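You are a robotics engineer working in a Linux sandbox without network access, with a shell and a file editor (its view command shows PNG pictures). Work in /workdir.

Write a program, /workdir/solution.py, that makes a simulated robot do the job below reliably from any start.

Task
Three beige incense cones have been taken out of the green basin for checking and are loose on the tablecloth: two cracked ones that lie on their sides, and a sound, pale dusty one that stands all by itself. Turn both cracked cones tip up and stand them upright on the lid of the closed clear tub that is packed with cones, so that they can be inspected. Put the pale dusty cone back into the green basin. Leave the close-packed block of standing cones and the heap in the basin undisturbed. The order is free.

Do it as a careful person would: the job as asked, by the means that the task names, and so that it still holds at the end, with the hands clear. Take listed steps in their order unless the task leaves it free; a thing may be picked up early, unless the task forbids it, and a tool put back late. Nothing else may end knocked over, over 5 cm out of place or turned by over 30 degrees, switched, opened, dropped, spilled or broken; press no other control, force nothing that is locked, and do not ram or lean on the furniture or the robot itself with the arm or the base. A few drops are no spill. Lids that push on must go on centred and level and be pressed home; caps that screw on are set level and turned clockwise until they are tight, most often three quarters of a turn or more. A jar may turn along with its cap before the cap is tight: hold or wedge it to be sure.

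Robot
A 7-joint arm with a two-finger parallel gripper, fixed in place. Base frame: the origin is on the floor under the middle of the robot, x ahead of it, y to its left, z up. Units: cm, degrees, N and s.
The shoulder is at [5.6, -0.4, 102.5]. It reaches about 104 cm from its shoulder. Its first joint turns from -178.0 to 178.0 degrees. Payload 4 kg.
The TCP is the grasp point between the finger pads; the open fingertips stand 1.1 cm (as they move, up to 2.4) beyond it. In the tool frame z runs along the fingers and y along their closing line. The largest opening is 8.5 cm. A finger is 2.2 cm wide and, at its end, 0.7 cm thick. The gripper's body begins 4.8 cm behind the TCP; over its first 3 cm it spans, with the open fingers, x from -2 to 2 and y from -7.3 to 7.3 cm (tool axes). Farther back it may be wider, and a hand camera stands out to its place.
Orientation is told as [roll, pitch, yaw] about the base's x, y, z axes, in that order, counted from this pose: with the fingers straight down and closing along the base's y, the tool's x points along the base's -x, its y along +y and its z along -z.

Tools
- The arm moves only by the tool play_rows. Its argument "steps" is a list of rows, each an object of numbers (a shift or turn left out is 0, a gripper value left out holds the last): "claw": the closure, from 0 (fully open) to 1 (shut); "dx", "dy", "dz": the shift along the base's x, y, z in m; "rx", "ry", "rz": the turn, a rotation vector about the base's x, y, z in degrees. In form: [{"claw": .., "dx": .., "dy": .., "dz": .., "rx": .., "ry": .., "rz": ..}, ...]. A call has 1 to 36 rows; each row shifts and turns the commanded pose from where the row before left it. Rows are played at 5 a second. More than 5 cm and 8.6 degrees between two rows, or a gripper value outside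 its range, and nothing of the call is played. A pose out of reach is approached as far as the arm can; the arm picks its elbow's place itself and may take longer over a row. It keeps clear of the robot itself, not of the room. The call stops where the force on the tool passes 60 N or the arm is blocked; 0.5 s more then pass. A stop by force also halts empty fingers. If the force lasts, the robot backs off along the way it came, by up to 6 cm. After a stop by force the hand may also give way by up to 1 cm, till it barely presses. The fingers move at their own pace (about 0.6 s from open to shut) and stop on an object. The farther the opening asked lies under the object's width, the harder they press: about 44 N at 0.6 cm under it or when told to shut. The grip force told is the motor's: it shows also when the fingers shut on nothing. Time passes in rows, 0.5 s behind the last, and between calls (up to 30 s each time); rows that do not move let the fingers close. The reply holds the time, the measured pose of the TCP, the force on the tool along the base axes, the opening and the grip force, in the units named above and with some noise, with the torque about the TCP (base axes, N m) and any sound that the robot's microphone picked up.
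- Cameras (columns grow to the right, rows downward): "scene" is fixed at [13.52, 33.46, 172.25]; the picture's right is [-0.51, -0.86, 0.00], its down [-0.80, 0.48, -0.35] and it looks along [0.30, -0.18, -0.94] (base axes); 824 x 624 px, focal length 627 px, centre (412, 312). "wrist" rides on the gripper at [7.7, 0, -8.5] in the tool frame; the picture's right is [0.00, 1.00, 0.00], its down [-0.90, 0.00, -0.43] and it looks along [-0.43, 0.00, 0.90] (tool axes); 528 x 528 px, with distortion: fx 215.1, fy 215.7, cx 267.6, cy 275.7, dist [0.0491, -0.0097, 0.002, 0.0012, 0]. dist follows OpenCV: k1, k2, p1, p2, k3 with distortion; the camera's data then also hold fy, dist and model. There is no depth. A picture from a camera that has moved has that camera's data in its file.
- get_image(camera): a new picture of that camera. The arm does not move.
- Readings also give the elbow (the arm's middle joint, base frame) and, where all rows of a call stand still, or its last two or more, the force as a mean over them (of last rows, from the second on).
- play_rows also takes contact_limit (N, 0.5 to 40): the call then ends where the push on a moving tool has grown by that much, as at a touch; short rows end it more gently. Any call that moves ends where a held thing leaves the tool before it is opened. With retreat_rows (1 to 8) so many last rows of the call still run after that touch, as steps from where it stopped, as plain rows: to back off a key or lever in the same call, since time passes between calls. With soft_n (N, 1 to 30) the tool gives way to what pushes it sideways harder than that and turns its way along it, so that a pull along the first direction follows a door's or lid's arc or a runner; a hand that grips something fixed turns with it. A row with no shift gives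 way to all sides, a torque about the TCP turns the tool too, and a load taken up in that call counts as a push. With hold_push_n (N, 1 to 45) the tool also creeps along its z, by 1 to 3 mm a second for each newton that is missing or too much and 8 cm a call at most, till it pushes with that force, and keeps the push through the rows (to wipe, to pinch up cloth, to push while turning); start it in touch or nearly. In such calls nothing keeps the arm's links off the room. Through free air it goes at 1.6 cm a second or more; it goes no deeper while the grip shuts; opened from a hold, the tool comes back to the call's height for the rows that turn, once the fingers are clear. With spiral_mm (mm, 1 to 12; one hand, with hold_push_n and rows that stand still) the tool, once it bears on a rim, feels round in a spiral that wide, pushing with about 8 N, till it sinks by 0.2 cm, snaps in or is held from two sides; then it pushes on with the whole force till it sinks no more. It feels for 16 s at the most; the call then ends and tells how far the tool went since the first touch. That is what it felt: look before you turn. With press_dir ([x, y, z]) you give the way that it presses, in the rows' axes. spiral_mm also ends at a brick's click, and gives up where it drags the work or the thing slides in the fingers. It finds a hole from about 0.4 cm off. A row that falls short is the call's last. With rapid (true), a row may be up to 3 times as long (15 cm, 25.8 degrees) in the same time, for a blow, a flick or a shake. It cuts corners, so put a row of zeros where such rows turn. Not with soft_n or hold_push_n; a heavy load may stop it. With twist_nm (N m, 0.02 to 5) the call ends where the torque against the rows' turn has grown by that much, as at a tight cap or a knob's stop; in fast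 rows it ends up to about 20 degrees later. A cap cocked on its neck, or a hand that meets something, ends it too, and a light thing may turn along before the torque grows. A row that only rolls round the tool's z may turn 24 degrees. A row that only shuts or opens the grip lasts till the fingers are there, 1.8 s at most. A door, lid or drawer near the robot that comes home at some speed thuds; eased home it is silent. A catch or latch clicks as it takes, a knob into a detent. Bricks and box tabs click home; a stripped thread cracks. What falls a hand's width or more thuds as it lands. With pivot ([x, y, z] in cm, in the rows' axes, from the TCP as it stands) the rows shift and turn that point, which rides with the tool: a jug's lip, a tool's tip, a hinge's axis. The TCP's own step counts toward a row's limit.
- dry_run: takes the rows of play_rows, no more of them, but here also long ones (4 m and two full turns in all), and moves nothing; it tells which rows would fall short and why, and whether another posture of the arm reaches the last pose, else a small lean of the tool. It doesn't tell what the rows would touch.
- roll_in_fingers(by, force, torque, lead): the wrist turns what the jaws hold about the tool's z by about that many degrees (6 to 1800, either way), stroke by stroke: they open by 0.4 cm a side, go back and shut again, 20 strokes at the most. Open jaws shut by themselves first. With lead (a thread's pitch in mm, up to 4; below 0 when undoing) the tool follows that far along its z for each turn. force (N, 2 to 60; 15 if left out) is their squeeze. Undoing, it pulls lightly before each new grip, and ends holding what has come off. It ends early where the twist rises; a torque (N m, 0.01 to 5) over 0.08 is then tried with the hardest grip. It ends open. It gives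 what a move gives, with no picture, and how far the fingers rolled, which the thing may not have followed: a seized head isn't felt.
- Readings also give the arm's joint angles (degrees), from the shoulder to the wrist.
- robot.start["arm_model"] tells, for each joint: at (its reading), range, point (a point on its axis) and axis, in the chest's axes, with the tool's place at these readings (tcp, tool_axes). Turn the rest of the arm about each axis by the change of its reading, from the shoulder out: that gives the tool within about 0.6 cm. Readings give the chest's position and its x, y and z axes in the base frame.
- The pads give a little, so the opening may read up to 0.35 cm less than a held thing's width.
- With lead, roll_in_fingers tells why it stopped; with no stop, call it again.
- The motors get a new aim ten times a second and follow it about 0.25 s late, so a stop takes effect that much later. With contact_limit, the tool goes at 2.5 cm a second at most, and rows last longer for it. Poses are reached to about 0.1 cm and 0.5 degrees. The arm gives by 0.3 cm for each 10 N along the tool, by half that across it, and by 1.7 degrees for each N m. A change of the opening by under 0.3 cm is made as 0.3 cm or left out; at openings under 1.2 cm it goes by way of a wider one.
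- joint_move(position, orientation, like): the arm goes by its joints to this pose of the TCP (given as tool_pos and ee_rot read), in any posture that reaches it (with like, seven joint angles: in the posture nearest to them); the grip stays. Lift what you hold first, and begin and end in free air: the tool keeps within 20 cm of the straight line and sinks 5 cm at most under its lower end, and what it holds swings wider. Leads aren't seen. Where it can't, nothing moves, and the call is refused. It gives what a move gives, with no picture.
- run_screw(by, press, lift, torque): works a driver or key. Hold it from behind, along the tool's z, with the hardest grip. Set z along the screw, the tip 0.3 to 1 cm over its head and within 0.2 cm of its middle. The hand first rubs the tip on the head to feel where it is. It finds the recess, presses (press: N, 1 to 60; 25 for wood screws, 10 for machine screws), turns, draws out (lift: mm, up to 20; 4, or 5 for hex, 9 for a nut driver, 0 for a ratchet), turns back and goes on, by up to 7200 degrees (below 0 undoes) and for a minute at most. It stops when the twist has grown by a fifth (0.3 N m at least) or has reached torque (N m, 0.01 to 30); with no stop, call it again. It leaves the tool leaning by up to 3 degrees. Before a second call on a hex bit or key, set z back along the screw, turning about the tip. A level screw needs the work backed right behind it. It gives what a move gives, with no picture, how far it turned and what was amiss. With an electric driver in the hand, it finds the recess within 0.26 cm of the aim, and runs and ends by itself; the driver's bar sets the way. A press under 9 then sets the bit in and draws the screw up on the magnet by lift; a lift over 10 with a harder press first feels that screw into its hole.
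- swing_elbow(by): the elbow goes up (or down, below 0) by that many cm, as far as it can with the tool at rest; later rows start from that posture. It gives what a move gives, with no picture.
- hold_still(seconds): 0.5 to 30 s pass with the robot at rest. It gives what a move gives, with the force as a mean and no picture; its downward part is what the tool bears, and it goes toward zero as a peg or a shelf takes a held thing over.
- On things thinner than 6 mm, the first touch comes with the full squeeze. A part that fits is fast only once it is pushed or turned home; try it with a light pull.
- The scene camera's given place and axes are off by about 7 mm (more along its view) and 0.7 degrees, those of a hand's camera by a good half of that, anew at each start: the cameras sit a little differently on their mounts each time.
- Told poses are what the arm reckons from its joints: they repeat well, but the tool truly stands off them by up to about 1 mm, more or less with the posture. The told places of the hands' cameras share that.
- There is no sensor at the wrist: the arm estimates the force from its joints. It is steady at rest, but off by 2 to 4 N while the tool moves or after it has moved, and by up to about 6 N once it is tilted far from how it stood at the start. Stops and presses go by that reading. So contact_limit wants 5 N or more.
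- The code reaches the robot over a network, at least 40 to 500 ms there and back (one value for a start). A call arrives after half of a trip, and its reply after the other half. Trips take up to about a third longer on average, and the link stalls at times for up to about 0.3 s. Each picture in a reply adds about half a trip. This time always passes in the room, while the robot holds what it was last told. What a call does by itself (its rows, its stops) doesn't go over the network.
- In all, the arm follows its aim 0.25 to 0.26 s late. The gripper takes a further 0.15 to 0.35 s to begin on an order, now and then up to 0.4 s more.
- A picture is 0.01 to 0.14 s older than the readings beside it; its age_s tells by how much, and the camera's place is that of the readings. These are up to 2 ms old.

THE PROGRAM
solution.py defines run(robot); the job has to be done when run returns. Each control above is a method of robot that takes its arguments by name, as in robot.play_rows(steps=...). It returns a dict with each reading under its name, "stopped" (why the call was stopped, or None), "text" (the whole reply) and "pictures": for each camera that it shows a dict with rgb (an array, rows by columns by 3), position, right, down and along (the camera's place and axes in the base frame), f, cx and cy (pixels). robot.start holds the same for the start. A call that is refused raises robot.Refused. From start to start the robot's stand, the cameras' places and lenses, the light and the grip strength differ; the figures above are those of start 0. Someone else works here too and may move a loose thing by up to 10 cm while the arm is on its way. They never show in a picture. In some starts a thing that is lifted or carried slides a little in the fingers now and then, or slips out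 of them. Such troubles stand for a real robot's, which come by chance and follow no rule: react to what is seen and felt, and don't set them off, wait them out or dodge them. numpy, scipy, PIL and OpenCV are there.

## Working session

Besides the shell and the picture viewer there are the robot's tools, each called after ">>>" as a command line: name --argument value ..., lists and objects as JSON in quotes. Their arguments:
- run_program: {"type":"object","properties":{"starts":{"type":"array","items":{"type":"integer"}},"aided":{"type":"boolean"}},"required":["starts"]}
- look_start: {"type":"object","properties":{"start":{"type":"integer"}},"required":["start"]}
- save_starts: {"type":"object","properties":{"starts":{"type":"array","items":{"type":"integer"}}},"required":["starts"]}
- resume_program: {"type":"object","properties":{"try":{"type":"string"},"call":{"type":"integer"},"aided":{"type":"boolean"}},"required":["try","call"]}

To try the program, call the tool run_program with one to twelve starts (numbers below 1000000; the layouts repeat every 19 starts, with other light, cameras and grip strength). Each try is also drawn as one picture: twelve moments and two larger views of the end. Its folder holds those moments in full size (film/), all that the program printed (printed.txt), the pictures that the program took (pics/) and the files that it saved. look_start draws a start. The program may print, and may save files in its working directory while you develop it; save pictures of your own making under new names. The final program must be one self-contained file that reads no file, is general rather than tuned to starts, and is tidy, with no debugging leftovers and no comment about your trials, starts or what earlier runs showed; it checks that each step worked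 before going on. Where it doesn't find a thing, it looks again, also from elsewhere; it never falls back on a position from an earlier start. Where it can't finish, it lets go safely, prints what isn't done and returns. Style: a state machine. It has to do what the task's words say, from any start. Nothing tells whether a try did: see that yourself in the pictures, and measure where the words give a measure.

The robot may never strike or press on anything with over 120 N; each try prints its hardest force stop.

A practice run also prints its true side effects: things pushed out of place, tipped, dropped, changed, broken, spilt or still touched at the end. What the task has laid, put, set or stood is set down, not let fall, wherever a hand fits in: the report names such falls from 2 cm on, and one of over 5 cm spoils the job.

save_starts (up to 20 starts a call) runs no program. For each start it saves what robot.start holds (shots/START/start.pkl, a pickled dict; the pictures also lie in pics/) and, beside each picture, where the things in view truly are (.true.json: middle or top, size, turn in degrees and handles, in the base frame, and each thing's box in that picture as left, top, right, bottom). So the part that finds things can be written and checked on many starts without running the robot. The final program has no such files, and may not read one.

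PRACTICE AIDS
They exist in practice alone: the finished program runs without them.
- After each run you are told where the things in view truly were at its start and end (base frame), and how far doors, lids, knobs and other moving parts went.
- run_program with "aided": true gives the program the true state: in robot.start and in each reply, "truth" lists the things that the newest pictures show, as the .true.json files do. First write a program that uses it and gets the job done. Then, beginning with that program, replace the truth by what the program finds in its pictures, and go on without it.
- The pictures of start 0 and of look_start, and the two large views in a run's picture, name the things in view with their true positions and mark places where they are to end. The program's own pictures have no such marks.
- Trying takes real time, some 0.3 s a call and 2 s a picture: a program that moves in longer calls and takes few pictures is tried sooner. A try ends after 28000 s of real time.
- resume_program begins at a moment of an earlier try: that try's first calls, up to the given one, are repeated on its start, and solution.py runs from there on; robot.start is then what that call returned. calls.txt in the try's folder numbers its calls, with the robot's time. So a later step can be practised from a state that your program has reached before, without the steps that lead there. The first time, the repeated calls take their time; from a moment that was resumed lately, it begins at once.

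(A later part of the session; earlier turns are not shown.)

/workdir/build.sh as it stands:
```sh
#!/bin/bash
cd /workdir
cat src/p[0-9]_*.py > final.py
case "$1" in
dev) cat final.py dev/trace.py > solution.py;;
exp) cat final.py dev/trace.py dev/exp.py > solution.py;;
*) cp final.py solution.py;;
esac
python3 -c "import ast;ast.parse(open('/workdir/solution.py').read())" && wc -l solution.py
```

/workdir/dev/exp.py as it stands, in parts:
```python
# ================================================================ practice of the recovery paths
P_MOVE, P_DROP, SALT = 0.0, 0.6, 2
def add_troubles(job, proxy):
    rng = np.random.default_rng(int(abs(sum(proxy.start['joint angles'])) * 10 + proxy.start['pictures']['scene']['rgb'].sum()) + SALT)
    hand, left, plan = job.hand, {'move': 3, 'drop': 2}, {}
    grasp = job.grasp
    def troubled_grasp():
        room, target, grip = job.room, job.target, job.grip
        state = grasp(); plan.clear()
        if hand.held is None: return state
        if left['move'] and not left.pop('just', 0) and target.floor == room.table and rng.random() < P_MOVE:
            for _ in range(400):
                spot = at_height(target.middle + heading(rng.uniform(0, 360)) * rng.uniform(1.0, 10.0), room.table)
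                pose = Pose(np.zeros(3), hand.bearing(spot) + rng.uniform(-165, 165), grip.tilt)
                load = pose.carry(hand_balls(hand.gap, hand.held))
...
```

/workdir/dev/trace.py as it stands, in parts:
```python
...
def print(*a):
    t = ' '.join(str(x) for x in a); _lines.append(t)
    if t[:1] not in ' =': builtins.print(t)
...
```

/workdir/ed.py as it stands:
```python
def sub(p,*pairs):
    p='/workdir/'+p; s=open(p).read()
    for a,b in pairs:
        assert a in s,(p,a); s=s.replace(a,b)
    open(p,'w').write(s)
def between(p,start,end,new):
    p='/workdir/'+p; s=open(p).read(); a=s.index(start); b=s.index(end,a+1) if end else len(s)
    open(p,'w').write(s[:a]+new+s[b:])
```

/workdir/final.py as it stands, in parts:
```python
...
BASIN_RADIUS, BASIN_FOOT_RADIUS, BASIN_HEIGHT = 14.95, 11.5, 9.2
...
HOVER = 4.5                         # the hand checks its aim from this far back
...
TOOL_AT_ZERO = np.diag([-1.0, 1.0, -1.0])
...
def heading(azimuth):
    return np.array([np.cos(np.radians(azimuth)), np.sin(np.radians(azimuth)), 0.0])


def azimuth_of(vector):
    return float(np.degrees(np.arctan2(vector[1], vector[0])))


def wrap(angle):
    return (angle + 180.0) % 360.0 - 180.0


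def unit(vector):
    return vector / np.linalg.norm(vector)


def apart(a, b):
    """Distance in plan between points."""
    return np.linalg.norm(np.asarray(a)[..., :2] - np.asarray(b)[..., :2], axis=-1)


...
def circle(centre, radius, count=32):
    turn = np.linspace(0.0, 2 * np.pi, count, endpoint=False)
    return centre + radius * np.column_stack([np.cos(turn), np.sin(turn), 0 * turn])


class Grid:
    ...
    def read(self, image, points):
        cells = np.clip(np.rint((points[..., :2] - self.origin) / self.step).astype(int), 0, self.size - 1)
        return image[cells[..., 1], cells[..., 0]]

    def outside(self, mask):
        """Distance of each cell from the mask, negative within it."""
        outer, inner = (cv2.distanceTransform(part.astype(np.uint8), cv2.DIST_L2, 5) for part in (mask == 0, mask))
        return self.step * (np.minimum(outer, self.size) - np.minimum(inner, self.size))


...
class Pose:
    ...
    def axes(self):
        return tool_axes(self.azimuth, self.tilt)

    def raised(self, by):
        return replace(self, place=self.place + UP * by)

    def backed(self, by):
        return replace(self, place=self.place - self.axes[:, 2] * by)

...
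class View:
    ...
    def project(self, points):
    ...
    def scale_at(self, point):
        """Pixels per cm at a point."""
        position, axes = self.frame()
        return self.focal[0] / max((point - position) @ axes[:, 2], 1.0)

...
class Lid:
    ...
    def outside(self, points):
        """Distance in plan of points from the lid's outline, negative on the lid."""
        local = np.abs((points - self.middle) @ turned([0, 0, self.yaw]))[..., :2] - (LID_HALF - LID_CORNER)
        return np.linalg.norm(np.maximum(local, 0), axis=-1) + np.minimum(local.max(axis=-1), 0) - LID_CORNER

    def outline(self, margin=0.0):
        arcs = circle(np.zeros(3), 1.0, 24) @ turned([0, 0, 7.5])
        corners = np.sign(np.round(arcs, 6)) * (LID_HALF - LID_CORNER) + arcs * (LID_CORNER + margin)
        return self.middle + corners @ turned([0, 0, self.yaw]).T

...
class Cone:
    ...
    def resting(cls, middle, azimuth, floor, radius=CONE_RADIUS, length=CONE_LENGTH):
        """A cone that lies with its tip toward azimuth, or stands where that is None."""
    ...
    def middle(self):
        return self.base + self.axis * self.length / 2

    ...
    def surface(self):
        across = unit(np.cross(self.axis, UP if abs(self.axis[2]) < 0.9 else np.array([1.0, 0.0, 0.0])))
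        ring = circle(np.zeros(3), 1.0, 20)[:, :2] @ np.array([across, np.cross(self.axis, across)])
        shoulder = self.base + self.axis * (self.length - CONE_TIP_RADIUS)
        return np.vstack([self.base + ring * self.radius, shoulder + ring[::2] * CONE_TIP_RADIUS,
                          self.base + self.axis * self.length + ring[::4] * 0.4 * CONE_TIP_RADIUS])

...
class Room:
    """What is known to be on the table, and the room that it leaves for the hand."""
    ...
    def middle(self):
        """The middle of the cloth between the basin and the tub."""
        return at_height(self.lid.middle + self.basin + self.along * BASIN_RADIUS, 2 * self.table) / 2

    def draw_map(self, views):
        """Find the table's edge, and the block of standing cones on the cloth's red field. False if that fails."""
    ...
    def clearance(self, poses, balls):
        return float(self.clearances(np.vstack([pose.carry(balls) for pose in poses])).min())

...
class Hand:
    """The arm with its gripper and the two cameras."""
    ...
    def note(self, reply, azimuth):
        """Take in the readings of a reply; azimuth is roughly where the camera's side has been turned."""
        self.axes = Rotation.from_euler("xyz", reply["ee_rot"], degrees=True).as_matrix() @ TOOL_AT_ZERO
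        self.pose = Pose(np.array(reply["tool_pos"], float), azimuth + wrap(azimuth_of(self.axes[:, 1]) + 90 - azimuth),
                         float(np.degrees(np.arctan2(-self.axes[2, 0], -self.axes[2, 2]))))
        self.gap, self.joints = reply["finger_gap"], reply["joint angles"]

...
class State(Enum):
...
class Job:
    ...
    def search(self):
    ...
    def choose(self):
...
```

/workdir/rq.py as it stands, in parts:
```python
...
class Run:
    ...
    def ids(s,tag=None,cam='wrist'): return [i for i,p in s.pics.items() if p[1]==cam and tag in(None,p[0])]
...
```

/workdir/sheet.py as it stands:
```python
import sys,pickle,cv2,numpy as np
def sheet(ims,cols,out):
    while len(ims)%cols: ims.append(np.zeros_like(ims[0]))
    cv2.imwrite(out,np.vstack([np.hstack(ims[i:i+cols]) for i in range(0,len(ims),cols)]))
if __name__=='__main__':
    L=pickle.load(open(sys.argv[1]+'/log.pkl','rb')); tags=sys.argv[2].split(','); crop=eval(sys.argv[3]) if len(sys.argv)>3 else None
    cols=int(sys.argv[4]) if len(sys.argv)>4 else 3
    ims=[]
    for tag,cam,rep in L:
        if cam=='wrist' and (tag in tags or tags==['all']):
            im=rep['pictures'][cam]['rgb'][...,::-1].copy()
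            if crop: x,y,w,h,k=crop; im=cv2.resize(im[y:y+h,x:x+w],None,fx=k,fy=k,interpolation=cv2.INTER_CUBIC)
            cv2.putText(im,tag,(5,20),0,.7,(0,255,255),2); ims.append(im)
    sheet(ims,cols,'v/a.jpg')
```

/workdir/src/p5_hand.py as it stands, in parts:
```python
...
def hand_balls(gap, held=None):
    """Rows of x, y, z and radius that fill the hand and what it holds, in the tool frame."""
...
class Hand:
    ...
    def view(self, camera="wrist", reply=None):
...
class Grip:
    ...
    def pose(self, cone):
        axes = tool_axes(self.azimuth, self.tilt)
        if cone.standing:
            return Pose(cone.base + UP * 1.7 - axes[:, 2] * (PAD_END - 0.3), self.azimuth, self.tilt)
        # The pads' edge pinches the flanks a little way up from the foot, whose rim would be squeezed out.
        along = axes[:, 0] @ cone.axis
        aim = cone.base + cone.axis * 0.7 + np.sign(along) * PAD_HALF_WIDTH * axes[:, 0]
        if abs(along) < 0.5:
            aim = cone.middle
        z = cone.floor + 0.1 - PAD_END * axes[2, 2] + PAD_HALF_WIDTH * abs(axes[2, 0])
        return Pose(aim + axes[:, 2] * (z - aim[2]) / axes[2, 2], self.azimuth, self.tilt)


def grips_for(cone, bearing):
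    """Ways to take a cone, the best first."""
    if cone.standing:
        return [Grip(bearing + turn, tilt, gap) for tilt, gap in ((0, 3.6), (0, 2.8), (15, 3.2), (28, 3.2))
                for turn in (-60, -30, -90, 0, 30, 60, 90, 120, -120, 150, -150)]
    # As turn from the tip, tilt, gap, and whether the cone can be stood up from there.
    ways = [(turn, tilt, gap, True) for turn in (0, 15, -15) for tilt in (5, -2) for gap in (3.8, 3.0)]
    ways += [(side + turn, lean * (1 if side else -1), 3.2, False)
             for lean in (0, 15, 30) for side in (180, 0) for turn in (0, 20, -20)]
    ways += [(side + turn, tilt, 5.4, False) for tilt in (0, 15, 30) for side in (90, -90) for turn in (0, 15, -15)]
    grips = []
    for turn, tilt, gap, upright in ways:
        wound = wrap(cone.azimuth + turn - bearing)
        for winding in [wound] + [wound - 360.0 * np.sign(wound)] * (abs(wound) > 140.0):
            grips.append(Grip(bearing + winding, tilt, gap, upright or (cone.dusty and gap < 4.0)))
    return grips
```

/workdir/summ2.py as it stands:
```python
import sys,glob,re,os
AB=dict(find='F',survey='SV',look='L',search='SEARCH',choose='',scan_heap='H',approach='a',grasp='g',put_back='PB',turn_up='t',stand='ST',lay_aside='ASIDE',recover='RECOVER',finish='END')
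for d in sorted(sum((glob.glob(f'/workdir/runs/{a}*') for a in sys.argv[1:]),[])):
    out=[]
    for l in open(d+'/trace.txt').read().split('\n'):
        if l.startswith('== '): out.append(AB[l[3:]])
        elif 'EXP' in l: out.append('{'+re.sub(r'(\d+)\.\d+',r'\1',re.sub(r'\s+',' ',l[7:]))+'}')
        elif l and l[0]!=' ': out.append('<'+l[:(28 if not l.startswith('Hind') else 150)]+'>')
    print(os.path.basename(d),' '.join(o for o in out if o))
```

View /workdir/v/a.jpg

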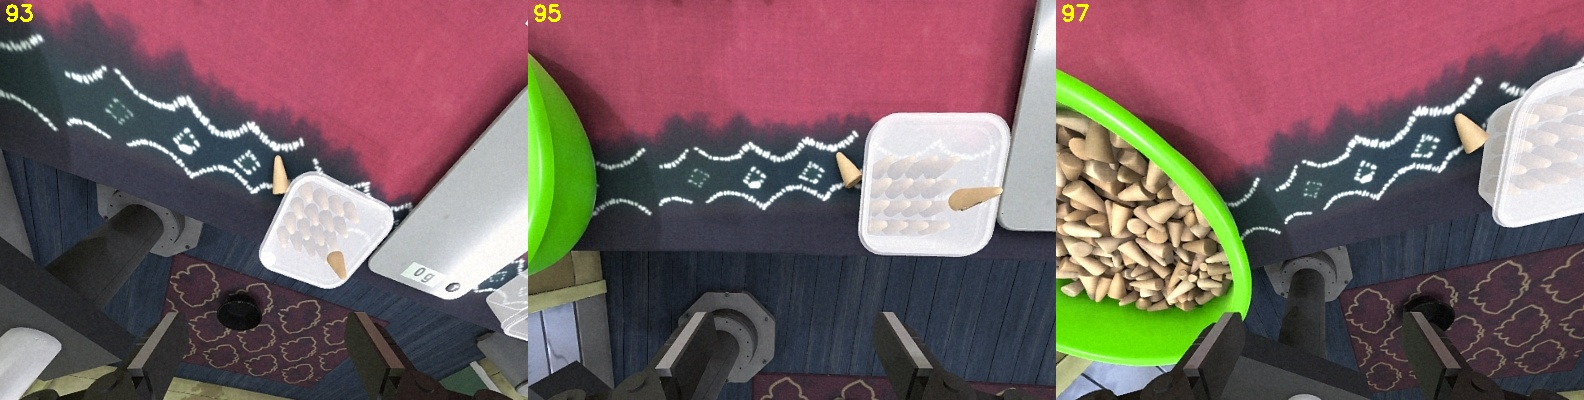

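```bash
cd /workdir && cat > t_cov.py <<'EOF'
from rq import *
g=Run('012_start33')
m=re.search(r'table ([\d.]+) basin \[(.*?)\] lid \[(.*?)\] ([\d.-]+)',g.text)
room=Room(np.array(m[2].split(),float),Lid(np.array(m[3].split(),float),float(m[4]))); room.table=float(m[1])
views=[g.view(i) for i in g.ids('survey')+g.ids('survey','scene')]; room.draw_map(views)
sh=np.array([5.6,-.4,102.5])
def options(cone):
    for grip in grips_for(cone,azimuth_of(cone.middle-sh)):
        way=[grip.pose(cone).raised(0.6).backed(by) for by in (0.0,2.0,HOVER,2*HOVER)]
        if room.clearance(way,hand_balls(grip.gap))>0.35: return grip
c=Cone.resting([64.97,13.24],77,room.table,1.05,3.62); t=time.time(); print(options(c),time.time()-t)
rng=np.random.default_rng(0); im=np.full((700,700,3),255,np.uint8); px=lambda p:tuple(int(v) for v in ((p[:2]-room.middle[:2])*[15,-15]+350))
for P in (circle(room.basin,BASIN_RADIUS),circle(room.basin,BASIN_FOOT_RADIUS),room.lid.outline(),*[b[:len(b)//2] for b in room.block_bodies]): cv2.polylines(im,[np.array([px(p) for p in P])],True,(0,0,0),1)
n=np.zeros(3)
while n.sum()<500:
    c=Cone.resting(room.middle[:2]+rng.uniform(-18,18,2),rng.uniform(0,360),room.table); S=c.surface()
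    d=min(room.lid.outside(S).min()+.75,apart(S,room.basin).min()-11.7,room.grid.read(room.from_block,S).min())
    if not 0<d<3.5 or room.grid.read(room.from_edge,c.middle)<1: continue
    o=options(c); k=0 if o is None else 2 if o.serves else 1; n[k]+=1
    cv2.line(im,px(c.base),px(c.middle+c.axis*1.5),[(0,0,255),(255,120,0),(0,180,0)][k],1); cv2.circle(im,px(c.base),3,[(0,0,255),(255,120,0),(0,180,0)][k],-1)
print('none, fetch, serves',n); cv2.imwrite(sys.argv[1],im)
EOF
python3 t_cov.py v/c0.png
python3 - <<'EOF'
from ed import *
between('src/p5_hand.py',"    ways += [(side + turn, lean * (1 if side else -1)","    grips = []","""    fetches = sorted(product(range(-180, 180, 15), (0, 15, -15, 30, -30, 45, -45), (3.2, 2.6)), key=awkwardness)
    ways += [(turn, tilt, gap + 2.3 * abs(heading(turn)[1]), False) for turn, tilt, gap in fetches]
""")
sub('src/p5_hand.py',
("""def grips_for(cone, bearing):
    \"\"\"Ways to take a cone, the best first.\"\"\"
""","""def grips_for(cone, bearing):
    \"\"\"Ways to take a cone, the best first.\"\"\"
    def awkwardness(way):
        turn, tilt, gap = way
        along, across, _ = heading(turn)
        return abs(tilt) + 0.5 * max(tilt * along, 0.0) + 30.0 * abs(across) + 100.0 * abs(along * across) - 20.0 * gap

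"""),
("""        along = axes[:, 0] @ cone.axis
""","""        along = heading(self.azimuth) @ cone.axis
"""),
("if abs(along) < 0.5:","if abs(along) < 0.9 or self.tilt * along > 10.0:"),
)
EOF
./build.sh exp; python3 t_cov.py v/c1.png; python3 -c "
import cv2,numpy as np
cv2.imwrite('/workdir/v/a.jpg',np.hstack([cv2.imread('/workdir/v/c%d.png'%i) for i in (0,1)]))"
```

```text
None 0.02746295928955078
none, fetch, serves [112. 216. 172.]
1399 solution.py
Grip(azimuth=-57.99999999999999, tilt=-45, gap=np.float64(4.826345596729059), serves=False) 0.20989227294921875
none, fetch, serves [ 13. 315. 172.]
```

View /workdir/v/a.jpg

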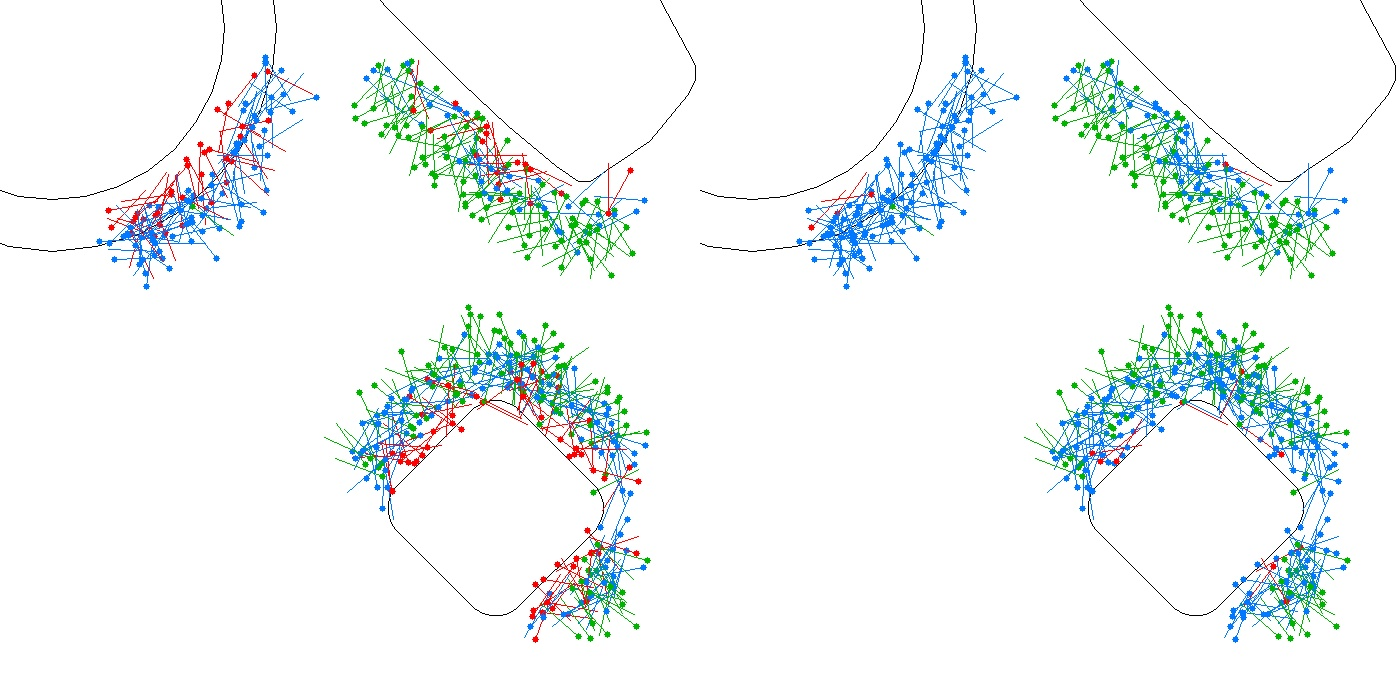

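```bash
cd /workdir && python3 - <<'EOF'
from ed import *
sub('dev/exp.py',("P_MOVE, P_DROP, SALT = 0.0, 0.6, 2","P_MOVE, P_DROP, P_FETCH, SALT = 0.0, 0.0, 0.8, 3"),
("    grasp = job.grasp\n","""    grasp, choose, all_grips = job.grasp, job.choose, grips_for
    left['fetch'] = 5
    def troubled_choose():
        odd = left['fetch'] and (job.in_basin or job.hollow is not None and left['fetch'] == 5) and rng.random() < P_FETCH
        def some(cone, bearing):
            grips = all_grips(cone, bearing)
            grips = [replace(g, serves=False) for g in grips if not g.serves or cone.standing]
            return [grips[i] for i in rng.permutation(len(grips))[:40]]
        globals()['grips_for'] = some if odd else all_grips
        state = choose(); globals()['grips_for'] = all_grips
        if odd and state is State.APPROACH:
            left['fetch'] -= 1; g = job.grip
            print('   EXP turn', round(wrap(g.azimuth - (job.target.azimuth or 0))), 'tilt', g.tilt, 'gap', round(g.gap * 10))
        return state
    job.choose = troubled_choose
"""))
EOF
./build.sh exp
```

```text
1413 solution.py
```

>>> run_program --starts '[30,31,32,33,34]' --aided true

```text
start 30: the program ran to its end; ended at 194 s after 129 calls; force stops 0; side effects: none; picture: runs/013_start30/film.png
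truly, at the start (base frame, cm): cracked cone middle [52.4, 16.8, 76.6], turned -44.0 degrees; tub lid middle [60.1, 6.4, 81.7], turned -45.0 degrees; cracked cone middle [52.5, 23.9, 76.6], turned -71.0 degrees; dusty cone middle [41.7, 20.5, 78.1], turned -45.0 degrees; basin middle [30.3, 38.9, 80.6], turned -45.0 degrees; incense cone middle [24.5, 36.8, 79.0], turned -152.0 degrees; broken cone middle [28.4, 32.8, 79.0], turned 26.0 degrees; incense cone middle [28.8, 38.1, 79.1], turned -34.0 degrees; incense cone middle [26.0, 32.7, 79.2], turned -112.0 degrees; incense cone middle [25.2, 42.6, 79.4], turned -43.0 degrees; incense cone middle [29.5, 40.2, 78.7], turned 157.0 degrees; incense cone middle [27.9, 36.3, 78.6], turned 164.0 degrees; incense cone middle [25.2, 33.2, 78.6], turned 149.0 degrees; incense cone middle [21.7, 42.4, 79.3], turned 100.0 degrees; incense cone middle [29.9, 42.5, 79.8], turned -161.0 degrees; incense cone middle [27.0, 44.3, 79.0], turned 15.0 degrees
truly, at the end (base frame, cm): cracked cone middle [61.0, 3.9, 83.9], turned -30.0 degrees; tub lid middle [60.1, 6.4, 81.7], turned -45.0 degrees; cracked cone middle [56.8, 6.3, 83.9], turned -139.0 degrees; dusty cone middle [32.9, 34.1, 80.9], turned -45.0 degrees; basin middle [30.3, 38.9, 80.6], turned -45.0 degrees; incense cone middle [33.6, 29.4, 79.0], turned -105.0 degrees; incense cone middle [35.3, 30.7, 77.8], turned -174.0 degrees; incense cone middle [37.8, 32.8, 78.8], turned -106.0 degrees; incense cone middle [38.9, 34.7, 78.6], turned 59.0 degrees; broken cone middle [30.8, 27.7, 78.3], turned 89.0 degrees; incense cone middle [33.7, 30.0, 77.3], turned 144.0 degrees; incense cone middle [33.1, 32.5, 78.5], turned -154.0 degrees; incense cone middle [36.0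, 32.4, 77.5], turned 18.0 degrees; incense cone middle [31.2, 29.1, 78.2], turned -149.0 degrees; broken cone middle [30.0, 29.1, 78.5], turned 35.0 degrees; incense cone middle [40.1, 35.6, 78.2], turned 96.0 degrees
Done: both cracked cones stand on the lid, and the dusty one is in the basin.

start 31: the program ran to its end; ended at 405 s after 222 calls; force stops 0; side effects: none; picture: runs/013_start31/film.png
truly, at the start (base frame, cm): cracked cone middle [55.9, 13.3, 76.6], turned -44.0 degrees; tub lid middle [63.6, 2.9, 81.7], turned -45.0 degrees; cracked cone middle [56.0, 20.4, 76.6], turned -71.0 degrees; dusty cone middle [45.2, 17.0, 78.1], turned -45.0 degrees; basin middle [33.8, 35.4, 80.6], turned -45.0 degrees; incense cone middle [44.0, 38.0, 79.8], turned 93.0 degrees; incense cone middle [42.5, 31.1, 78.6], turned 59.0 degrees; incense cone middle [43.7, 33.9, 79.0], turned 68.0 degrees; incense cone middle [44.9, 36.0, 78.5], turned -158.0 degrees; incense cone middle [39.7, 40.1, 79.7], turned -9.0 degrees; incense cone middle [39.9, 32.6, 78.6], turned -128.0 degrees; incense cone middle [37.9, 33.5, 79.1], turned -115.0 degrees; incense cone middle [41.5, 36.1, 79.2], turned -113.0 degrees; incense cone middle [42.5, 35.6, 78.2], turned 117.0 degrees; incense cone middle [41.3, 29.3, 78.8], turned -106.0 degrees; incense cone middle [42.6, 33.8, 78.3], turned 58.0 degrees
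truly, at the end (base frame, cm): cracked cone middle [64.4, 0.1, 83.9], turned -35.0 degrees; tub lid middle [63.6, 2.9, 81.7], turned -45.0 degrees; cracked cone middle [60.4, 2.9, 83.9], turned 37.0 degrees; dusty cone middle [37.8, 30.4, 80.7], turned -44.0 degrees; basin middle [33.8, 35.4, 80.6], turned -45.0 degrees; incense cone middle [37.1, 25.9, 79.0], turned -105.0 degrees; incense cone middle [38.8, 27.2, 77.8], turned -174.0 degrees; incense cone middle [41.3, 29.3, 78.8], turned -106.0 degrees; incense cone middle [42.5, 31.1, 78.6], turned 59.0 degrees; broken cone middle [34.4, 24.2, 78.3], turned 89.0 degrees; incense cone middle [36.6, 29.0, 78.5], turned -154.0 degrees; incense cone middle [37.3, 26.4, 77.3], turned 144.0 degrees; incense cone middle [39.6, 28.9, 77.5], turned 19.0 degrees; incense cone middle [34.7, 25.5, 78.2], turned -149.0 degrees; broken cone middle [33.5, 25.6, 78.5], turned 35.0 degrees; incense cone middle [43.6, 32.1, 78.2], turned 96.0 degrees
The cone slipped out of the fingers; looking for it.
The fingers shut on nothing; looking again.
Hindered in GRASP: the arm fell short
The fingers shut on nothing; looking again.
Done: both cracked cones stand on the lid, and the dusty one is in the basin.

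start 32: the program ran to its end; ended at 330 s after 200 calls; force stops 0; side effects: none; picture: runs/013_start32/film.png
truly, at the start (base frame, cm): cracked cone middle [55.9, 20.3, 76.6], turned -44.0 degrees; tub lid middle [63.6, 9.9, 81.7], turned -45.0 degrees; cracked cone middle [56.0, 27.5, 76.6], turned -71.0 degrees; dusty cone middle [45.2, 24.1, 78.1], turned -45.0 degrees; basin middle [33.8, 42.5, 80.6], turned -45.0 degrees; broken cone middle [34.4, 31.3, 78.3], turned 89.0 degrees; broken cone middle [33.5, 32.6, 78.5], turned 35.0 degrees; incense cone middle [37.1, 33.0, 79.0], turned -105.0 degrees; incense cone middle [32.2, 33.1, 78.8], turned 109.0 degrees; incense cone middle [32.7, 31.7, 77.9], turned 59.0 degrees; incense cone middle [34.7, 32.6, 78.2], turned -149.0 degrees; broken cone middle [33.0, 34.3, 78.5], turned -149.0 degrees; broken cone middle [31.8, 35.4, 78.5], turned 130.0 degrees; broken cone middle [31.9, 36.4, 79.0], turned 26.0 degrees; incense cone middle [36.6, 36.0, 78.5], turned -154.0 degrees; incense cone middle [29.5, 36.2, 79.2], turned -112.0 degrees
truly, at the end (base frame, cm): cracked cone middle [64.5, 7.6, 83.9], turned -28.0 degrees; tub lid middle [63.7, 9.7, 81.7], turned -46.0 degrees; cracked cone middle [60.6, 9.6, 83.9], turned -136.0 degrees; dusty cone middle [37.6, 37.4, 80.8], turned -47.0 degrees; basin middle [33.8, 42.5, 80.6], turned -45.0 degrees; incense cone middle [37.1, 33.0, 79.0], turned -105.0 degrees; incense cone middle [40.1, 34.6, 77.7], turned 141.0 degrees; incense cone middle [38.8, 34.2, 77.8], turned -174.0 degrees; incense cone middle [41.3, 36.3, 78.8], turned -106.0 degrees; incense cone middle [42.5, 38.2, 78.6], turned 59.0 degrees; incense cone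 middle [41.7, 35.4, 77.4], turned -22.0 degrees; broken cone middle [34.4, 31.3, 78.3], turned 89.0 degrees; incense cone middle [37.2, 33.5, 77.3], turned 144.0 degrees; incense cone middle [36.6, 36.0, 78.5], turned -154.0 degrees; incense cone middle [39.6, 36.0, 77.5], turned 18.0 degrees; incense cone middle [43.7, 38.4, 77.4], turned -7.0 degrees
The fingers shut on nothing; looking again.
Hindered in GRASP: the arm fell short
Done: both cracked cones stand on the lid, and the dusty one is in the basin.

start 33: the program ran to its end; ended at 310 s after 183 calls; force stops 0; side effects: none; picture: runs/013_start33/film.png
truly, at the start (base frame, cm): cracked cone middle [59.4, 16.8, 76.6], turned -44.0 degrees; tub lid middle [67.2, 6.4, 81.7], turned -45.0 degrees; cracked cone middle [59.5, 23.9, 76.6], turned -71.0 degrees; dusty cone middle [48.8, 20.5, 78.1], turned -45.0 degrees; basin middle [37.4, 38.9, 80.6], turned -45.0 degrees; incense cone middle [40.6, 29.4, 79.0], turned -105.0 degrees; broken cone middle [37.9, 27.7, 78.3], turned 89.0 degrees; broken cone middle [37.0, 29.1, 78.5], turned 35.0 degrees; incense cone middle [38.3, 29.1, 78.2], turned -149.0 degrees; incense cone middle [35.7, 29.5, 78.8], turned 109.0 degrees; incense cone middle [42.3, 30.7, 77.8], turned -174.0 degrees; incense cone middle [36.2, 28.2, 77.9], turned 59.0 degrees; incense cone middle [40.2, 32.5, 78.5], turned -154.0 degrees; incense cone middle [43.6, 31.0, 77.7], turned 141.0 degrees; broken cone middle [36.6, 30.7, 78.5], turned -149.0 degrees; incense cone middle [40.8, 30.0, 77.3], turned 144.0 degrees
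truly, at the end (base frame, cm): cracked cone middle [68.1, 3.7, 83.9], turned -32.0 degrees; tub lid middle [67.2, 6.4, 81.7], turned -45.0 degrees; cracked cone middle [63.9, 6.5, 83.9], turned 147.0 degrees; dusty cone middle [42.8, 33.5, 79.6], turned -108.0 degrees; basin middle [37.4, 38.9, 80.6], turned -45.0 degrees; incense cone middle [40.6, 29.4, 79.0], turned -105.0 degrees; incense cone middle [43.6, 31.0, 77.7], turned 141.0 degrees; incense cone middle [42.3, 30.7, 77.8], turned -174.0 degrees; incense cone middle [44.9, 32.8, 78.8], turned -106.0 degrees; incense cone middle [46.0, 34.7, 78.6], turned 59.0 degrees; incense cone middle [45.3, 31.9, 77.4], turned -22.0 degrees; broken cone middle [37.9, 27.7, 78.3], turned 89.0 degrees; incense cone middle [40.8, 30.0, 77.3], turned 144.0 degrees; incense cone middle [40.2, 32.5, 78.5], turned -154.0 degrees; incense cone middle [43.1, 32.4, 77.5], turned 18.0 degrees; incense cone middle [47.2, 34.8, 77.4], turned -7.0 degrees
Done: both cracked cones stand on the lid, and the dusty one is in the basin.

start 34: the program ran to its end; ended at 256 s after 156 calls; force stops 0; side effects: none; picture: runs/013_start34/film.png
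truly, at the start (base frame, cm): cracked cone middle [52.4, 16.8, 76.6], turned -44.0 degrees; tub lid middle [60.1, 6.4, 81.7], turned -45.0 degrees; cracked cone middle [52.5, 23.9, 76.6], turned -71.0 degrees; dusty cone middle [41.7, 20.5, 78.1], turned -45.0 degrees; basin middle [30.3, 38.9, 80.6], turned -45.0 degrees; incense cone middle [28.8, 38.1, 79.1], turned -34.0 degrees; broken cone middle [28.4, 32.8, 79.0], turned 26.0 degrees; incense cone middle [29.5, 40.2, 78.7], turned 157.0 degrees; incense cone middle [30.9, 36.8, 78.8], turned -1.0 degrees; incense cone middle [24.6, 36.8, 79.0], turned -152.0 degrees; incense cone middle [30.0, 42.5, 79.8], turned -161.0 degrees; incense cone middle [27.9, 36.3, 78.6], turned 164.0 degrees; incense cone middle [26.0, 32.7, 79.2], turned -112.0 degrees; incense cone middle [32.5, 38.9, 78.6], turned -70.0 degrees; incense cone middle [34.4, 37.1, 79.1], turned -115.0 degrees; incense cone middle [32.1, 37.1, 78.1], turned 49.0 degrees
truly, at the end (base frame, cm): cracked cone middle [61.0, 3.7, 83.9], turned -66.0 degrees; tub lid middle [60.1, 6.4, 81.7], turned -45.0 degrees; cracked cone middle [56.8, 6.1, 83.9], turned -139.0 degrees; dusty cone middle [34.1, 33.9, 80.8], turned -45.0 degrees; basin middle [30.3, 38.9, 80.6], turned -45.0 degrees; incense cone middle [33.6, 29.4, 79.0], turned -105.0 degrees; incense cone middle [35.3, 30.7, 77.8], turned -174.0 degrees; incense cone middle [37.8, 32.8, 78.8], turned -106.0 degrees; incense cone middle [38.9, 34.6, 78.6], turned 59.0 degrees; broken cone middle [30.8, 27.7, 78.3], turned 89.0 degrees; incense cone middle [33.7, 30.0, 77.3], turned 144.0 degrees; incense cone middle [33.1, 32.5, 78.5], turned -154.0 degrees; incense cone middle [36.1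, 32.4, 77.5], turned 18.0 degrees; incense cone middle [31.2, 29.0, 78.2], turned -149.0 degrees; incense cone middle [40.1, 35.6, 78.2], turned 96.0 degrees; broken cone middle [30.0, 29.1, 78.5], turned 35.0 degrees
Done: both cracked cones stand on the lid, and the dusty one is in the basin.
```

```bash
cd /workdir && python3 summ2.py 013
```

```text
013_start30 F SV H {turn -120 tilt 15 gap 32} a g ASIDE L a g PB L a g t ST L a g t ST L END <Done: both cracked cones sta>
013_start31 F SV H {turn 174 tilt 0 gap 36} a g ASIDE L a g PB L {turn -75 tilt -30 gap 54} a g <The cone slipped out of the > L {turn -120 tilt 15 gap 52} a g <The fingers shut on nothing;> <Hindered in GRASP: the arm fell short> RECOVER L {turn -120 tilt -15 gap 46} a g ASIDE L a g t ST L {turn 150 tilt -30 gap 38} a g <The fingers shut on nothing;> L a g t ST L END <Done: both cracked cones sta>
013_start32 F SV H {turn 92 tilt 0 gap 28} a g ASIDE L a g PB L a g t ST L {turn 75 tilt -30 gap 48} a g <The fingers shut on nothing;> <Hindered in GRASP: the arm fell short> RECOVER L {turn -90 tilt -45 gap 49} a g L {turn -45 tilt -15 gap 48} a g ASIDE L a g t ST L END <Done: both cracked cones sta>
013_start33 F SV H a g PB L {turn -180 tilt 0 gap 32} a g ASIDE L a g t ST L {turn -165 tilt 0 gap 38} a g ASIDE L {turn -45 tilt -15 gap 48} a g ASIDE L a g t ST L END <Done: both cracked cones sta>
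013_start34 F SV H {turn -120 tilt 0 gap 36} a g ASIDE L a g PB L {turn -105 tilt 15 gap 48} a g ASIDE L a g t ST L a g t ST L END <Done: both cracked cones sta>
```

```bash
cd /workdir && grep -B14 -A3 "Hindered in" runs/013_start32/trace.txt | cut -c1-190; echo ....; grep -A22 "EXP turn -90 tilt -45" runs/013_start32/trace.txt | cut -c1-190; echo ....; grep -A19 "EXP turn 150" runs/013_start31/trace.txt | cut -c1-190 | tail -12; echo; grep -B9 -A3 "Hindered in" runs/013_start31/trace.txt | cut -c1-190;
```

```text
  103 play 1 163.2 [54.27, 30.28, 82.74] [0.3, 29.9, 121.7] F [0.8, -1.4, 1.7] gap 4.8 [72, 62, 54, 74, -18, 64, -87] 
  104 pic wrist c[64.6, 7.4, 83.9]t0 t[63.6, 9.9, 81.7]t0 c[56.0, 27.5, 76.6]t100 b[33.8, 42.5, 80.6]t0
  105 play 1 165.4 [54.53, 29.71, 81.3] [0.1, 29.9, 122.2] F [3.2, -2.7, 0.9] gap 4.8 [72, 63, 53, 75, -18, 61, -87] 
  106 play 5 167.2 [55.38, 28.47, 79.55] [-0.4, 30.0, 121.9] F [1.5, -0.6, 0.8] gap 4.8 [70, 64, 52, 77, -19, 57, -86] 
  107 pic wrist c[64.6, 7.4, 83.9]t0 t[63.6, 9.9, 81.7]t0 c[56.0, 27.5, 76.6]t100 b[33.8, 42.5, 80.6]t0
     c[56.02 27.37 76.66] az=-133 R=0.93 L=3.73 mis=0.04 y=0.060 Grip(azimuth=-58.027626313562195, tilt=-30, gap=np.float64(4.821629400464857), serves=False)
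== grasp
  108 play 1 168.6 [55.42, 28.32, 79.31] [0.2, 29.9, 122.2] F [1.8, -0.7, 0.5] gap 4.8 [70, 64, 52, 76, -19, 58, -86] 
  109 play 9 171.1 [55.41, 28.51, 78.43] [0.1, 29.9, 122.2] F [1.3, -0.8, 2.1] gap 4.8 [70, 65, 52, 76, -19, 57, -86] stopped in row 9: the force on the tool changed by as much as was aske
  110 play 1 172.8 [55.39, 28.2, 78.6] [-0.2, 30.5, 121.5] F [1.7, -0.8, 0.6] gap 4.8 [70, 65, 52, 77, -19, 57, -87] 
  111 play 1 174.4 [55.51, 28.79, 79.32] [-0.6, 30.5, 121.8] F [-0.3, 3.0, 10.5] gap 0.0 [70, 65, 52, 76, -18, 58, -87] 
The fingers shut on nothing; looking again.
  112 play 1 176.2 [55.5, 28.73, 79.33] [-0.6, 30.6, 121.8] F [0.9, -1.2, -0.2] gap 4.87 [70, 65, 52, 76, -18, 58, -87] 
  113 play 3 177.5 [54.13, 30.14, 82.49] [0.5, 30.4, 121.9] F [2.1, -3.1, -0.9] gap 4.87 [72, 62, 53, 74, -17, 63, -88] 
Hindered in GRASP: the arm fell short
== recover
  114 play 4 179.1 [53.59, 31.04, 86.21] [0.0, 30.5, 121.6] F [0.9, -1.5, -0.7] gap 4.87 [73, 60, 55, 72, -16, 67, -88] 
== look
....
   EXP turn -90 tilt -45 gap 49
     c[55.29 25.9  76.67] az=-140 R=0.94 L=3.69 mis=0.04 y=0.053 Grip(azimuth=130.3265048039311, tilt=-45, gap=np.float64(4.9), serves=False)
== approach
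  126 play 1 199.2 [47.39, 23.8, 95.4] [-0.2, -8.1, -144.4] F [-0.7, -0.8, 1.3] gap 4.93 [46, 34, 27, 80, -13, 78, 17] 
  127 play 15 203.0 [58.66, 22.07, 82.58] [-0.1, 44.8, -50.0] F [-0.6, 0.0, 2.5] gap 4.93 [0, 68, -14, 49, -24, 90, 128] 
  128 play 1 203.9 [58.64, 21.93, 81.8] [-0.1, 45.2, -49.6] F [-0.8, -0.9, 2.8] gap 4.93 [0, 70, -14, 48, -23, 90, 128] 
  129 pic wrist c[64.6, 7.4, 83.9]t0 t[63.6, 9.9, 81.7]t0 c[55.3, 26.0, 76.6]t100 d[37.6, 37.4, 80.8]t13 b[33.8, 42.5, 80.6]t0
  130 play 1 205.4 [57.9, 22.85, 80.69] [0.0, 45.1, -50.4] F [-0.5, -0.6, 2.8] gap 4.93 [0, 69, -13, 52, -25, 87, 130] 
  131 play 5 207.2 [56.56, 24.54, 79.55] [0.1, 44.5, -50.3] F [-1.1, -0.2, 5.5] gap 4.93 [2, 68, -13, 56, -25, 82, 130] 
  132 pic wrist c[63.9, 8.3, 84.8]t9 t[63.1, 10.6, 82.3]t9 c[55.3, 26.0, 76.6]t100 b[33.8, 42.5, 80.6]t0
     c[55.28 25.99 76.67] az=-140 R=0.95 L=3.71 mis=0.04 y=0.064 Grip(azimuth=129.7581693371133, tilt=-45, gap=np.float64(4.9), serves=False)
== grasp
  133 play 1 208.6 [56.54, 24.51, 79.47] [-0.3, 44.4, -50.0] F [-1.2, 1.3, 8.4] gap 4.93 [2, 68, -13, 56, -25, 83, 130] 
  134 play 11 210.4 [56.63, 24.8, 79.36] [0.2, 43.4, -49.7] F [-2.3, -0.1, 4.1] gap 4.93 [2, 68, -13, 56, -25, 82, 130] stopped in row 6: the force on the tool changed by as much as was aske
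  135 play 3 211.8 [58.58, 22.35, 82.48] [0.2, 44.0, -49.7] F [-2.0, 0.7, 1.6] gap 4.93 [0, 68, -13, 50, -24, 89, 128] 
== look
  136 play 10 214.8 [53.76, 20.73, 100.13] [0.1, 0.0, -101.8] F [0.4, 0.1, 1.2] gap 4.93 [31, 31, 13, 74, -7, 76, 60] 
  137 play 1 216.1 [53.77, 20.74, 100.13] [0.0, 0.0, -101.7] F [0.1, -0.4, 1.1] gap 8.53 [31, 31, 13, 74, -7, 76, 60] 
  138 play 4 217.7 [59.48, 14.44, 95.88] [0.0, -13.8, -107.5] F [2.7, -1.2, 2.6] gap 8.53 [29, 44, 17, 60, 0, 85, 57] 
  139 pic wrist c[64.5, 7.6, 83.9]t0 t[63.7, 9.7, 81.7]t0 c[55.3, 26.0, 76.6]t100 b[33.8, 42.5, 80.6]t0
  140 play 5 219.9 [49.77, 10.57, 91.7] [0.2, 16.2, -128.4] F [0.1, -0.4, 2.8] gap 8.53 [14, 20, 10, 111, -24, 41, 64] 
  141 pic wrist c[64.5, 7.6, 83.9]t0 t[63.7, 9.7, 81.7]t0 c[55.3, 26.0, 76.6]t100 b[33.8, 42.5, 80.6]t0
  142 play 5 222.1 [47.41, 23.92, 95.5] [0.3, -8.1, -144.3] F [-0.3, -0.9, 1.4] gap 8.53 [48, 35, 31, 80, -15, 78, 19] 
....
  177 pic wrist c[64.4, 0.1, 83.9]t0 t[63.6, 2.9, 81.7]t0 c[56.0, 20.4, 76.6]t100 d[37.8, 30.4, 80.7]t6 b[33.8, 35.4, 80.6]t0
     c[56.06 20.39 76.64] az=-134 R=0.90 L=3.65 mis=0.02 y=0.053 Grip(azimuth=16.09690375417121, tilt=-30, gap=np.float64(3.75), serves=False)
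== grasp
  178 play 1 319.2 [54.91, 20.08, 79.35] [0.2, 30.0, -164.2] F [0.7, -2.3, 0.2] gap 3.73 [31, 38, 9, 121, 2, -8, -12] 
  179 play 10 321.8 [54.91, 20.09, 78.53] [-0.3, 29.8, -163.9] F [-0.4, -0.4, 1.3] gap 3.73 [30, 40, 8, 121, 3, -10, -12] stopped in row 8: the force on the tool changed by as much as was as
  180 play 1 322.9 [54.85, 20.0, 78.69] [0.0, 30.5, -163.7] F [-0.8, -0.5, -0.3] gap 3.73 [30, 39, 8, 121, 3, -11, -12] 
  181 play 1 324.7 [54.75, 19.99, 79.08] [-0.1, 30.5, -163.8] F [-5.1, -2.0, 5.5] gap 0.0 [30, 39, 8, 121, 3, -10, -12] 
The fingers shut on nothing; looking again.
  182 play 1 326.7 [54.71, 19.98, 79.02] [0.0, 30.5, -163.8] F [-1.2, -0.7, -1.5] gap 3.8 [30, 39, 8, 122, 3, -10, -12] 
  183 play 3 328.2 [52.71, 19.39, 82.58] [-0.1, 30.5, -163.8] F [0.1, -1.2, -1.8] gap 3.8 [32, 32, 9, 124, 2, -7, -12] 
== look
  184 play 9 331.1 [53.79, 13.72, 100.1] [0.3, -0.3, -109.1] F [-0.8, -1.5, -0.5] gap 3.8 [-2, 31, -31, 78, 16, 76, 42] 

     c[57.3  14.32 76.68] az=46 R=0.99 L=3.59 mis=0.03 y=0.057 Grip(azimuth=-73.52288746108215, tilt=15, gap=np.float64(5.191858428704209), serves=False)
== grasp
  98 play 1 174.3 [57.51, 13.83, 79.43] [-0.4, -14.9, 106.5] F [0.2, -0.5, 0.2] gap 5.24 [28, 52, 39, 87, -51, 64, -45] 
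  99 play 10 177.5 [57.41, 13.78, 78.31] [-0.2, -14.9, 106.4] F [0.4, -0.4, 0.7] gap 5.24 [28, 54, 39, 87, -52, 64, -44] stopped in row 10: the force on the tool changed by as much as was as
  100 play 1 178.6 [57.44, 13.78, 78.46] [0.5, -15.1, 106.7] F [0.4, -0.3, -0.7] gap 5.24 [28, 54, 39, 86, -51, 65, -44] 
  101 play 1 180.7 [58.15, 13.33, 80.31] [-1.1, -14.9, 106.8] F [0.5, -9.4, 27.7] gap 0.0 [28, 52, 40, 86, -51, 65, -44] 
The fingers shut on nothing; looking again.
  102 play 1 183.0 [58.16, 13.31, 80.23] [-1.0, -14.9, 106.8] F [0.3, -0.7, 0.4] gap 5.24 [28, 52, 40, 86, -51, 65, -44] 
  103 play 3 184.5 [57.75, 12.71, 82.86] [1.2, -15.0, 106.2] F [-0.8, -0.6, -0.1] gap 5.24 [28, 50, 41, 83, -48, 70, -47] 
Hindered in GRASP: the arm fell short
== recover
  104 play 4 186.2 [57.97, 12.22, 86.81] [0.1, -15.0, 106.4] F [-1.1, -0.3, -1.0] gap 5.24 [28, 47, 42, 82, -45, 73, -49] 
== look
```

```bash
cd /workdir && ls runs/013_start32/film; grep -n "t\[6[0-9.]*, [0-9.]*, 8[0-9.]*\]t[1-9]" runs/01[123]_*/trace.txt | cut -c1-150; python3 rq.py 013_start32 "[129,132]" "(0,0,528,528,1)" 2; python3 - <<'EOF'
import cv2,glob,numpy as np
a=cv2.imread('/workdir/v/a.jpg'); f=sorted(glob.glob('/workdir/runs/013_start32/film/*'))
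print(f[7])
b=cv2.imread(f[7]); b=cv2.resize(b,None,fx=a.shape[0]/b.shape[0],fy=a.shape[0]/b.shape[0]); cv2.imwrite('/workdir/v/a.jpg',np.hstack([a,b]))
EOF
```

```text
00_0s.png
01_15s.png
02_37s.png
03_55s.png
04_79s.png
05_98s.png
06_123s.png
07_149s.png
08_190s.png
09_233s.png
10_287s.png
11_330s.png
runs/013_start32/trace.txt:192:  132 pic wrist c[63.9, 8.3, 84.8]t9 t[63.1, 10.6, 82.3]t9 c[55.3, 26.0, 76.6]t100 b[33.8, 42.5, 80.6]t0
/workdir/runs/013_start32/film/07_149s.png
```

View /workdir/v/a.jpg

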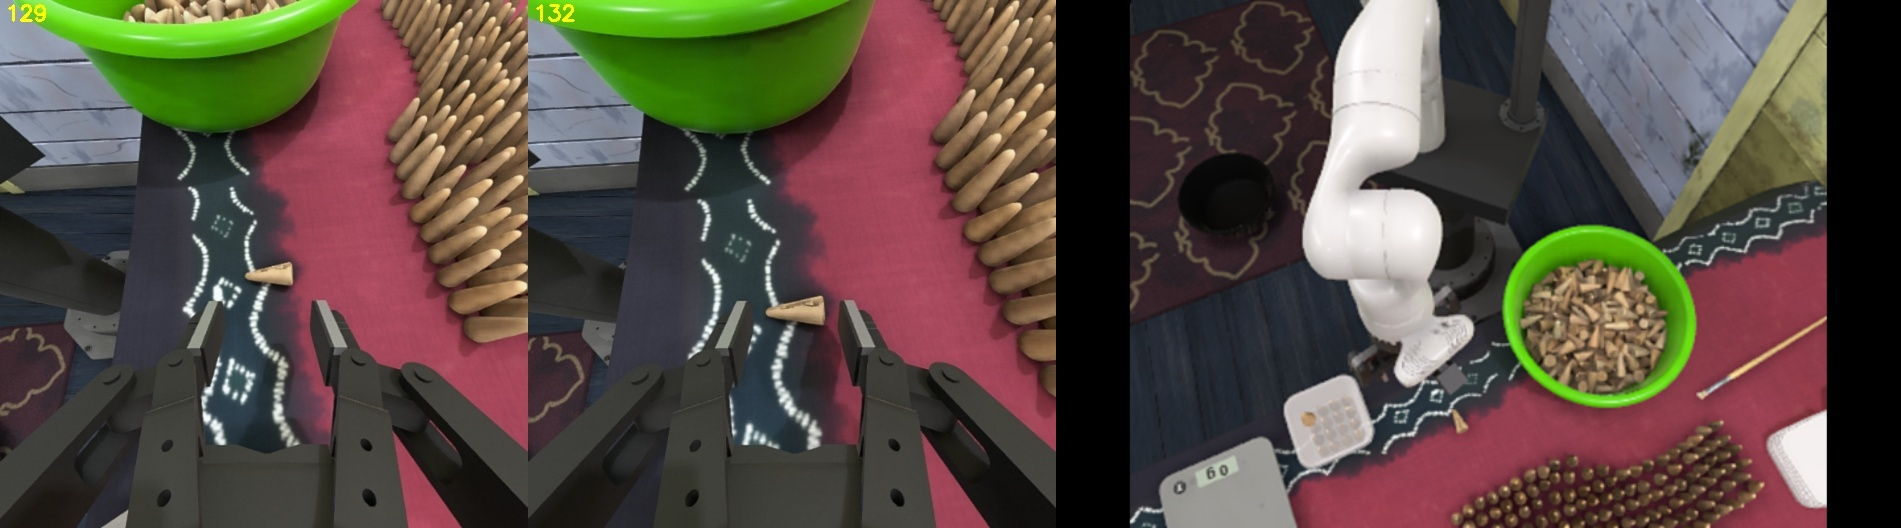

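```bash
cd /workdir && cat final.py > solution.py && cat >> solution.py <<'EOF'

def run(robot):
    hand = Hand(robot)
    sc = robot.start['pictures']['scene']; P = np.array(sc['position']); al = np.array(sc['along'])
    for k, flip in enumerate((1, -1)):
        place = np.array([58., 12., 112.]); y = unit(place - P) * flip
        z = unit(np.cross(y, np.cross([1., .2, 0], y))); A = np.column_stack([np.cross(y, z), y, z])
        try: r = robot.joint_move(position=place.tolist(), orientation=Rotation.from_matrix(A @ TOOL_AT_ZERO).as_euler('xyz', degrees=True).tolist())
        except robot.Refused as e: print(e); continue
        hand.note(r, 0.); v = hand.view('scene'); im = v.rgb[..., ::-1].copy(); Z = 5
        c = v.project(hand.pose.place + hand.axes @ [0, 0, -9.]).astype(int); o = c - 110
        im = cv2.resize(np.pad(im, ((200, 200), (200, 200), (0, 0)))[o[1] + 200:o[1] + 420, o[0] + 200:o[0] + 420], None, fx=Z, fy=Z, interpolation=cv2.INTER_CUBIC)
        for b in hand_balls(hand.gap):
            p = hand.pose.place + hand.axes @ b[:3]; cv2.circle(im, tuple(((v.project(p) - o + .5) * Z).astype(int).tolist()), int(b[3] * v.scale_at(p) * Z), (0, 255, 255), 1)
        p = hand.pose.place + hand.axes @ [-5, 0, -7.9]; cv2.circle(im, tuple(((v.project(p) - o + .5) * Z).astype(int).tolist()), 6, (0, 0, 255), -1)
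        cv2.imwrite(f'side{k}.png', im)
EOF
```

```text
(no output)
```

>>> run_program --starts '[0]' --aided true

```text
start 0: the program ran to its end; ended at 0 s after 2 calls; force stops 0; side effects: none; picture: runs/014_start0/film.png
truly, at the start (base frame, cm): cracked cone middle [55.9, 13.3, 76.6], turned -44.0 degrees; tub lid middle [63.6, 2.9, 81.7], turned -45.0 degrees; cracked cone middle [56.0, 20.4, 76.6], turned -71.0 degrees; dusty cone middle [45.2, 17.0, 78.1], turned -45.0 degrees; basin middle [33.8, 35.4, 80.6], turned -45.0 degrees; incense cone middle [59.5, 2.9, 78.3], turned -40.0 degrees; incense cone middle [37.1, 25.9, 79.0], turned -105.0 degrees; broken cone middle [34.4, 24.2, 78.3], turned 89.0 degrees; incense cone middle [60.9, 4.2, 78.3], turned 120.0 degrees; incense cone middle [60.9, 1.5, 78.3], turned 0.0 degrees; broken cone middle [33.5, 25.6, 78.5], turned 35.0 degrees; incense cone middle [34.7, 25.5, 78.2], turned -149.0 degrees; incense cone middle [62.3, 5.6, 78.3], turned -80.0 degrees; incense cone middle [38.8, 27.2, 77.8], turned -174.0 degrees; incense cone middle [32.7, 24.7, 77.9], turned 59.0 degrees; incense cone middle [62.3, 2.9, 78.3], turned 160.0 degrees
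truly, at the end (base frame, cm): cracked cone middle [55.9, 13.3, 76.6], turned -44.0 degrees; tub lid middle [63.6, 2.9, 81.7], turned -45.0 degrees; cracked cone middle [56.0, 20.4, 76.6], turned -71.0 degrees; dusty cone middle [45.2, 17.0, 78.1], turned -45.0 degrees; basin middle [33.8, 35.4, 80.6], turned -45.0 degrees; incense cone middle [59.5, 2.9, 78.3], turned -40.0 degrees; incense cone middle [37.1, 25.9, 79.0], turned -105.0 degrees; broken cone middle [34.4, 24.2, 78.3], turned 89.0 degrees; incense cone middle [60.9, 4.2, 78.3], turned 120.0 degrees; incense cone middle [60.9, 1.5, 78.3], turned 0.0 degrees; broken cone middle [33.5, 25.6, 78.5], turned 35.0 degrees; incense cone middle [34.7, 25.5, 78.2], turned -149.0 degrees; incense cone middle [62.3, 5.6, 78.3], turned -80.0 degrees; incense cone middle [38.8, 27.2, 77.8], turned -174.0 degrees; incense cone middle [32.7, 24.7, 77.9], turned 59.0 degrees; incense cone middle [62.3, 2.9, 78.3], turned 160.0 degrees
it found no way there; nothing moved
it found no way there; nothing moved
```

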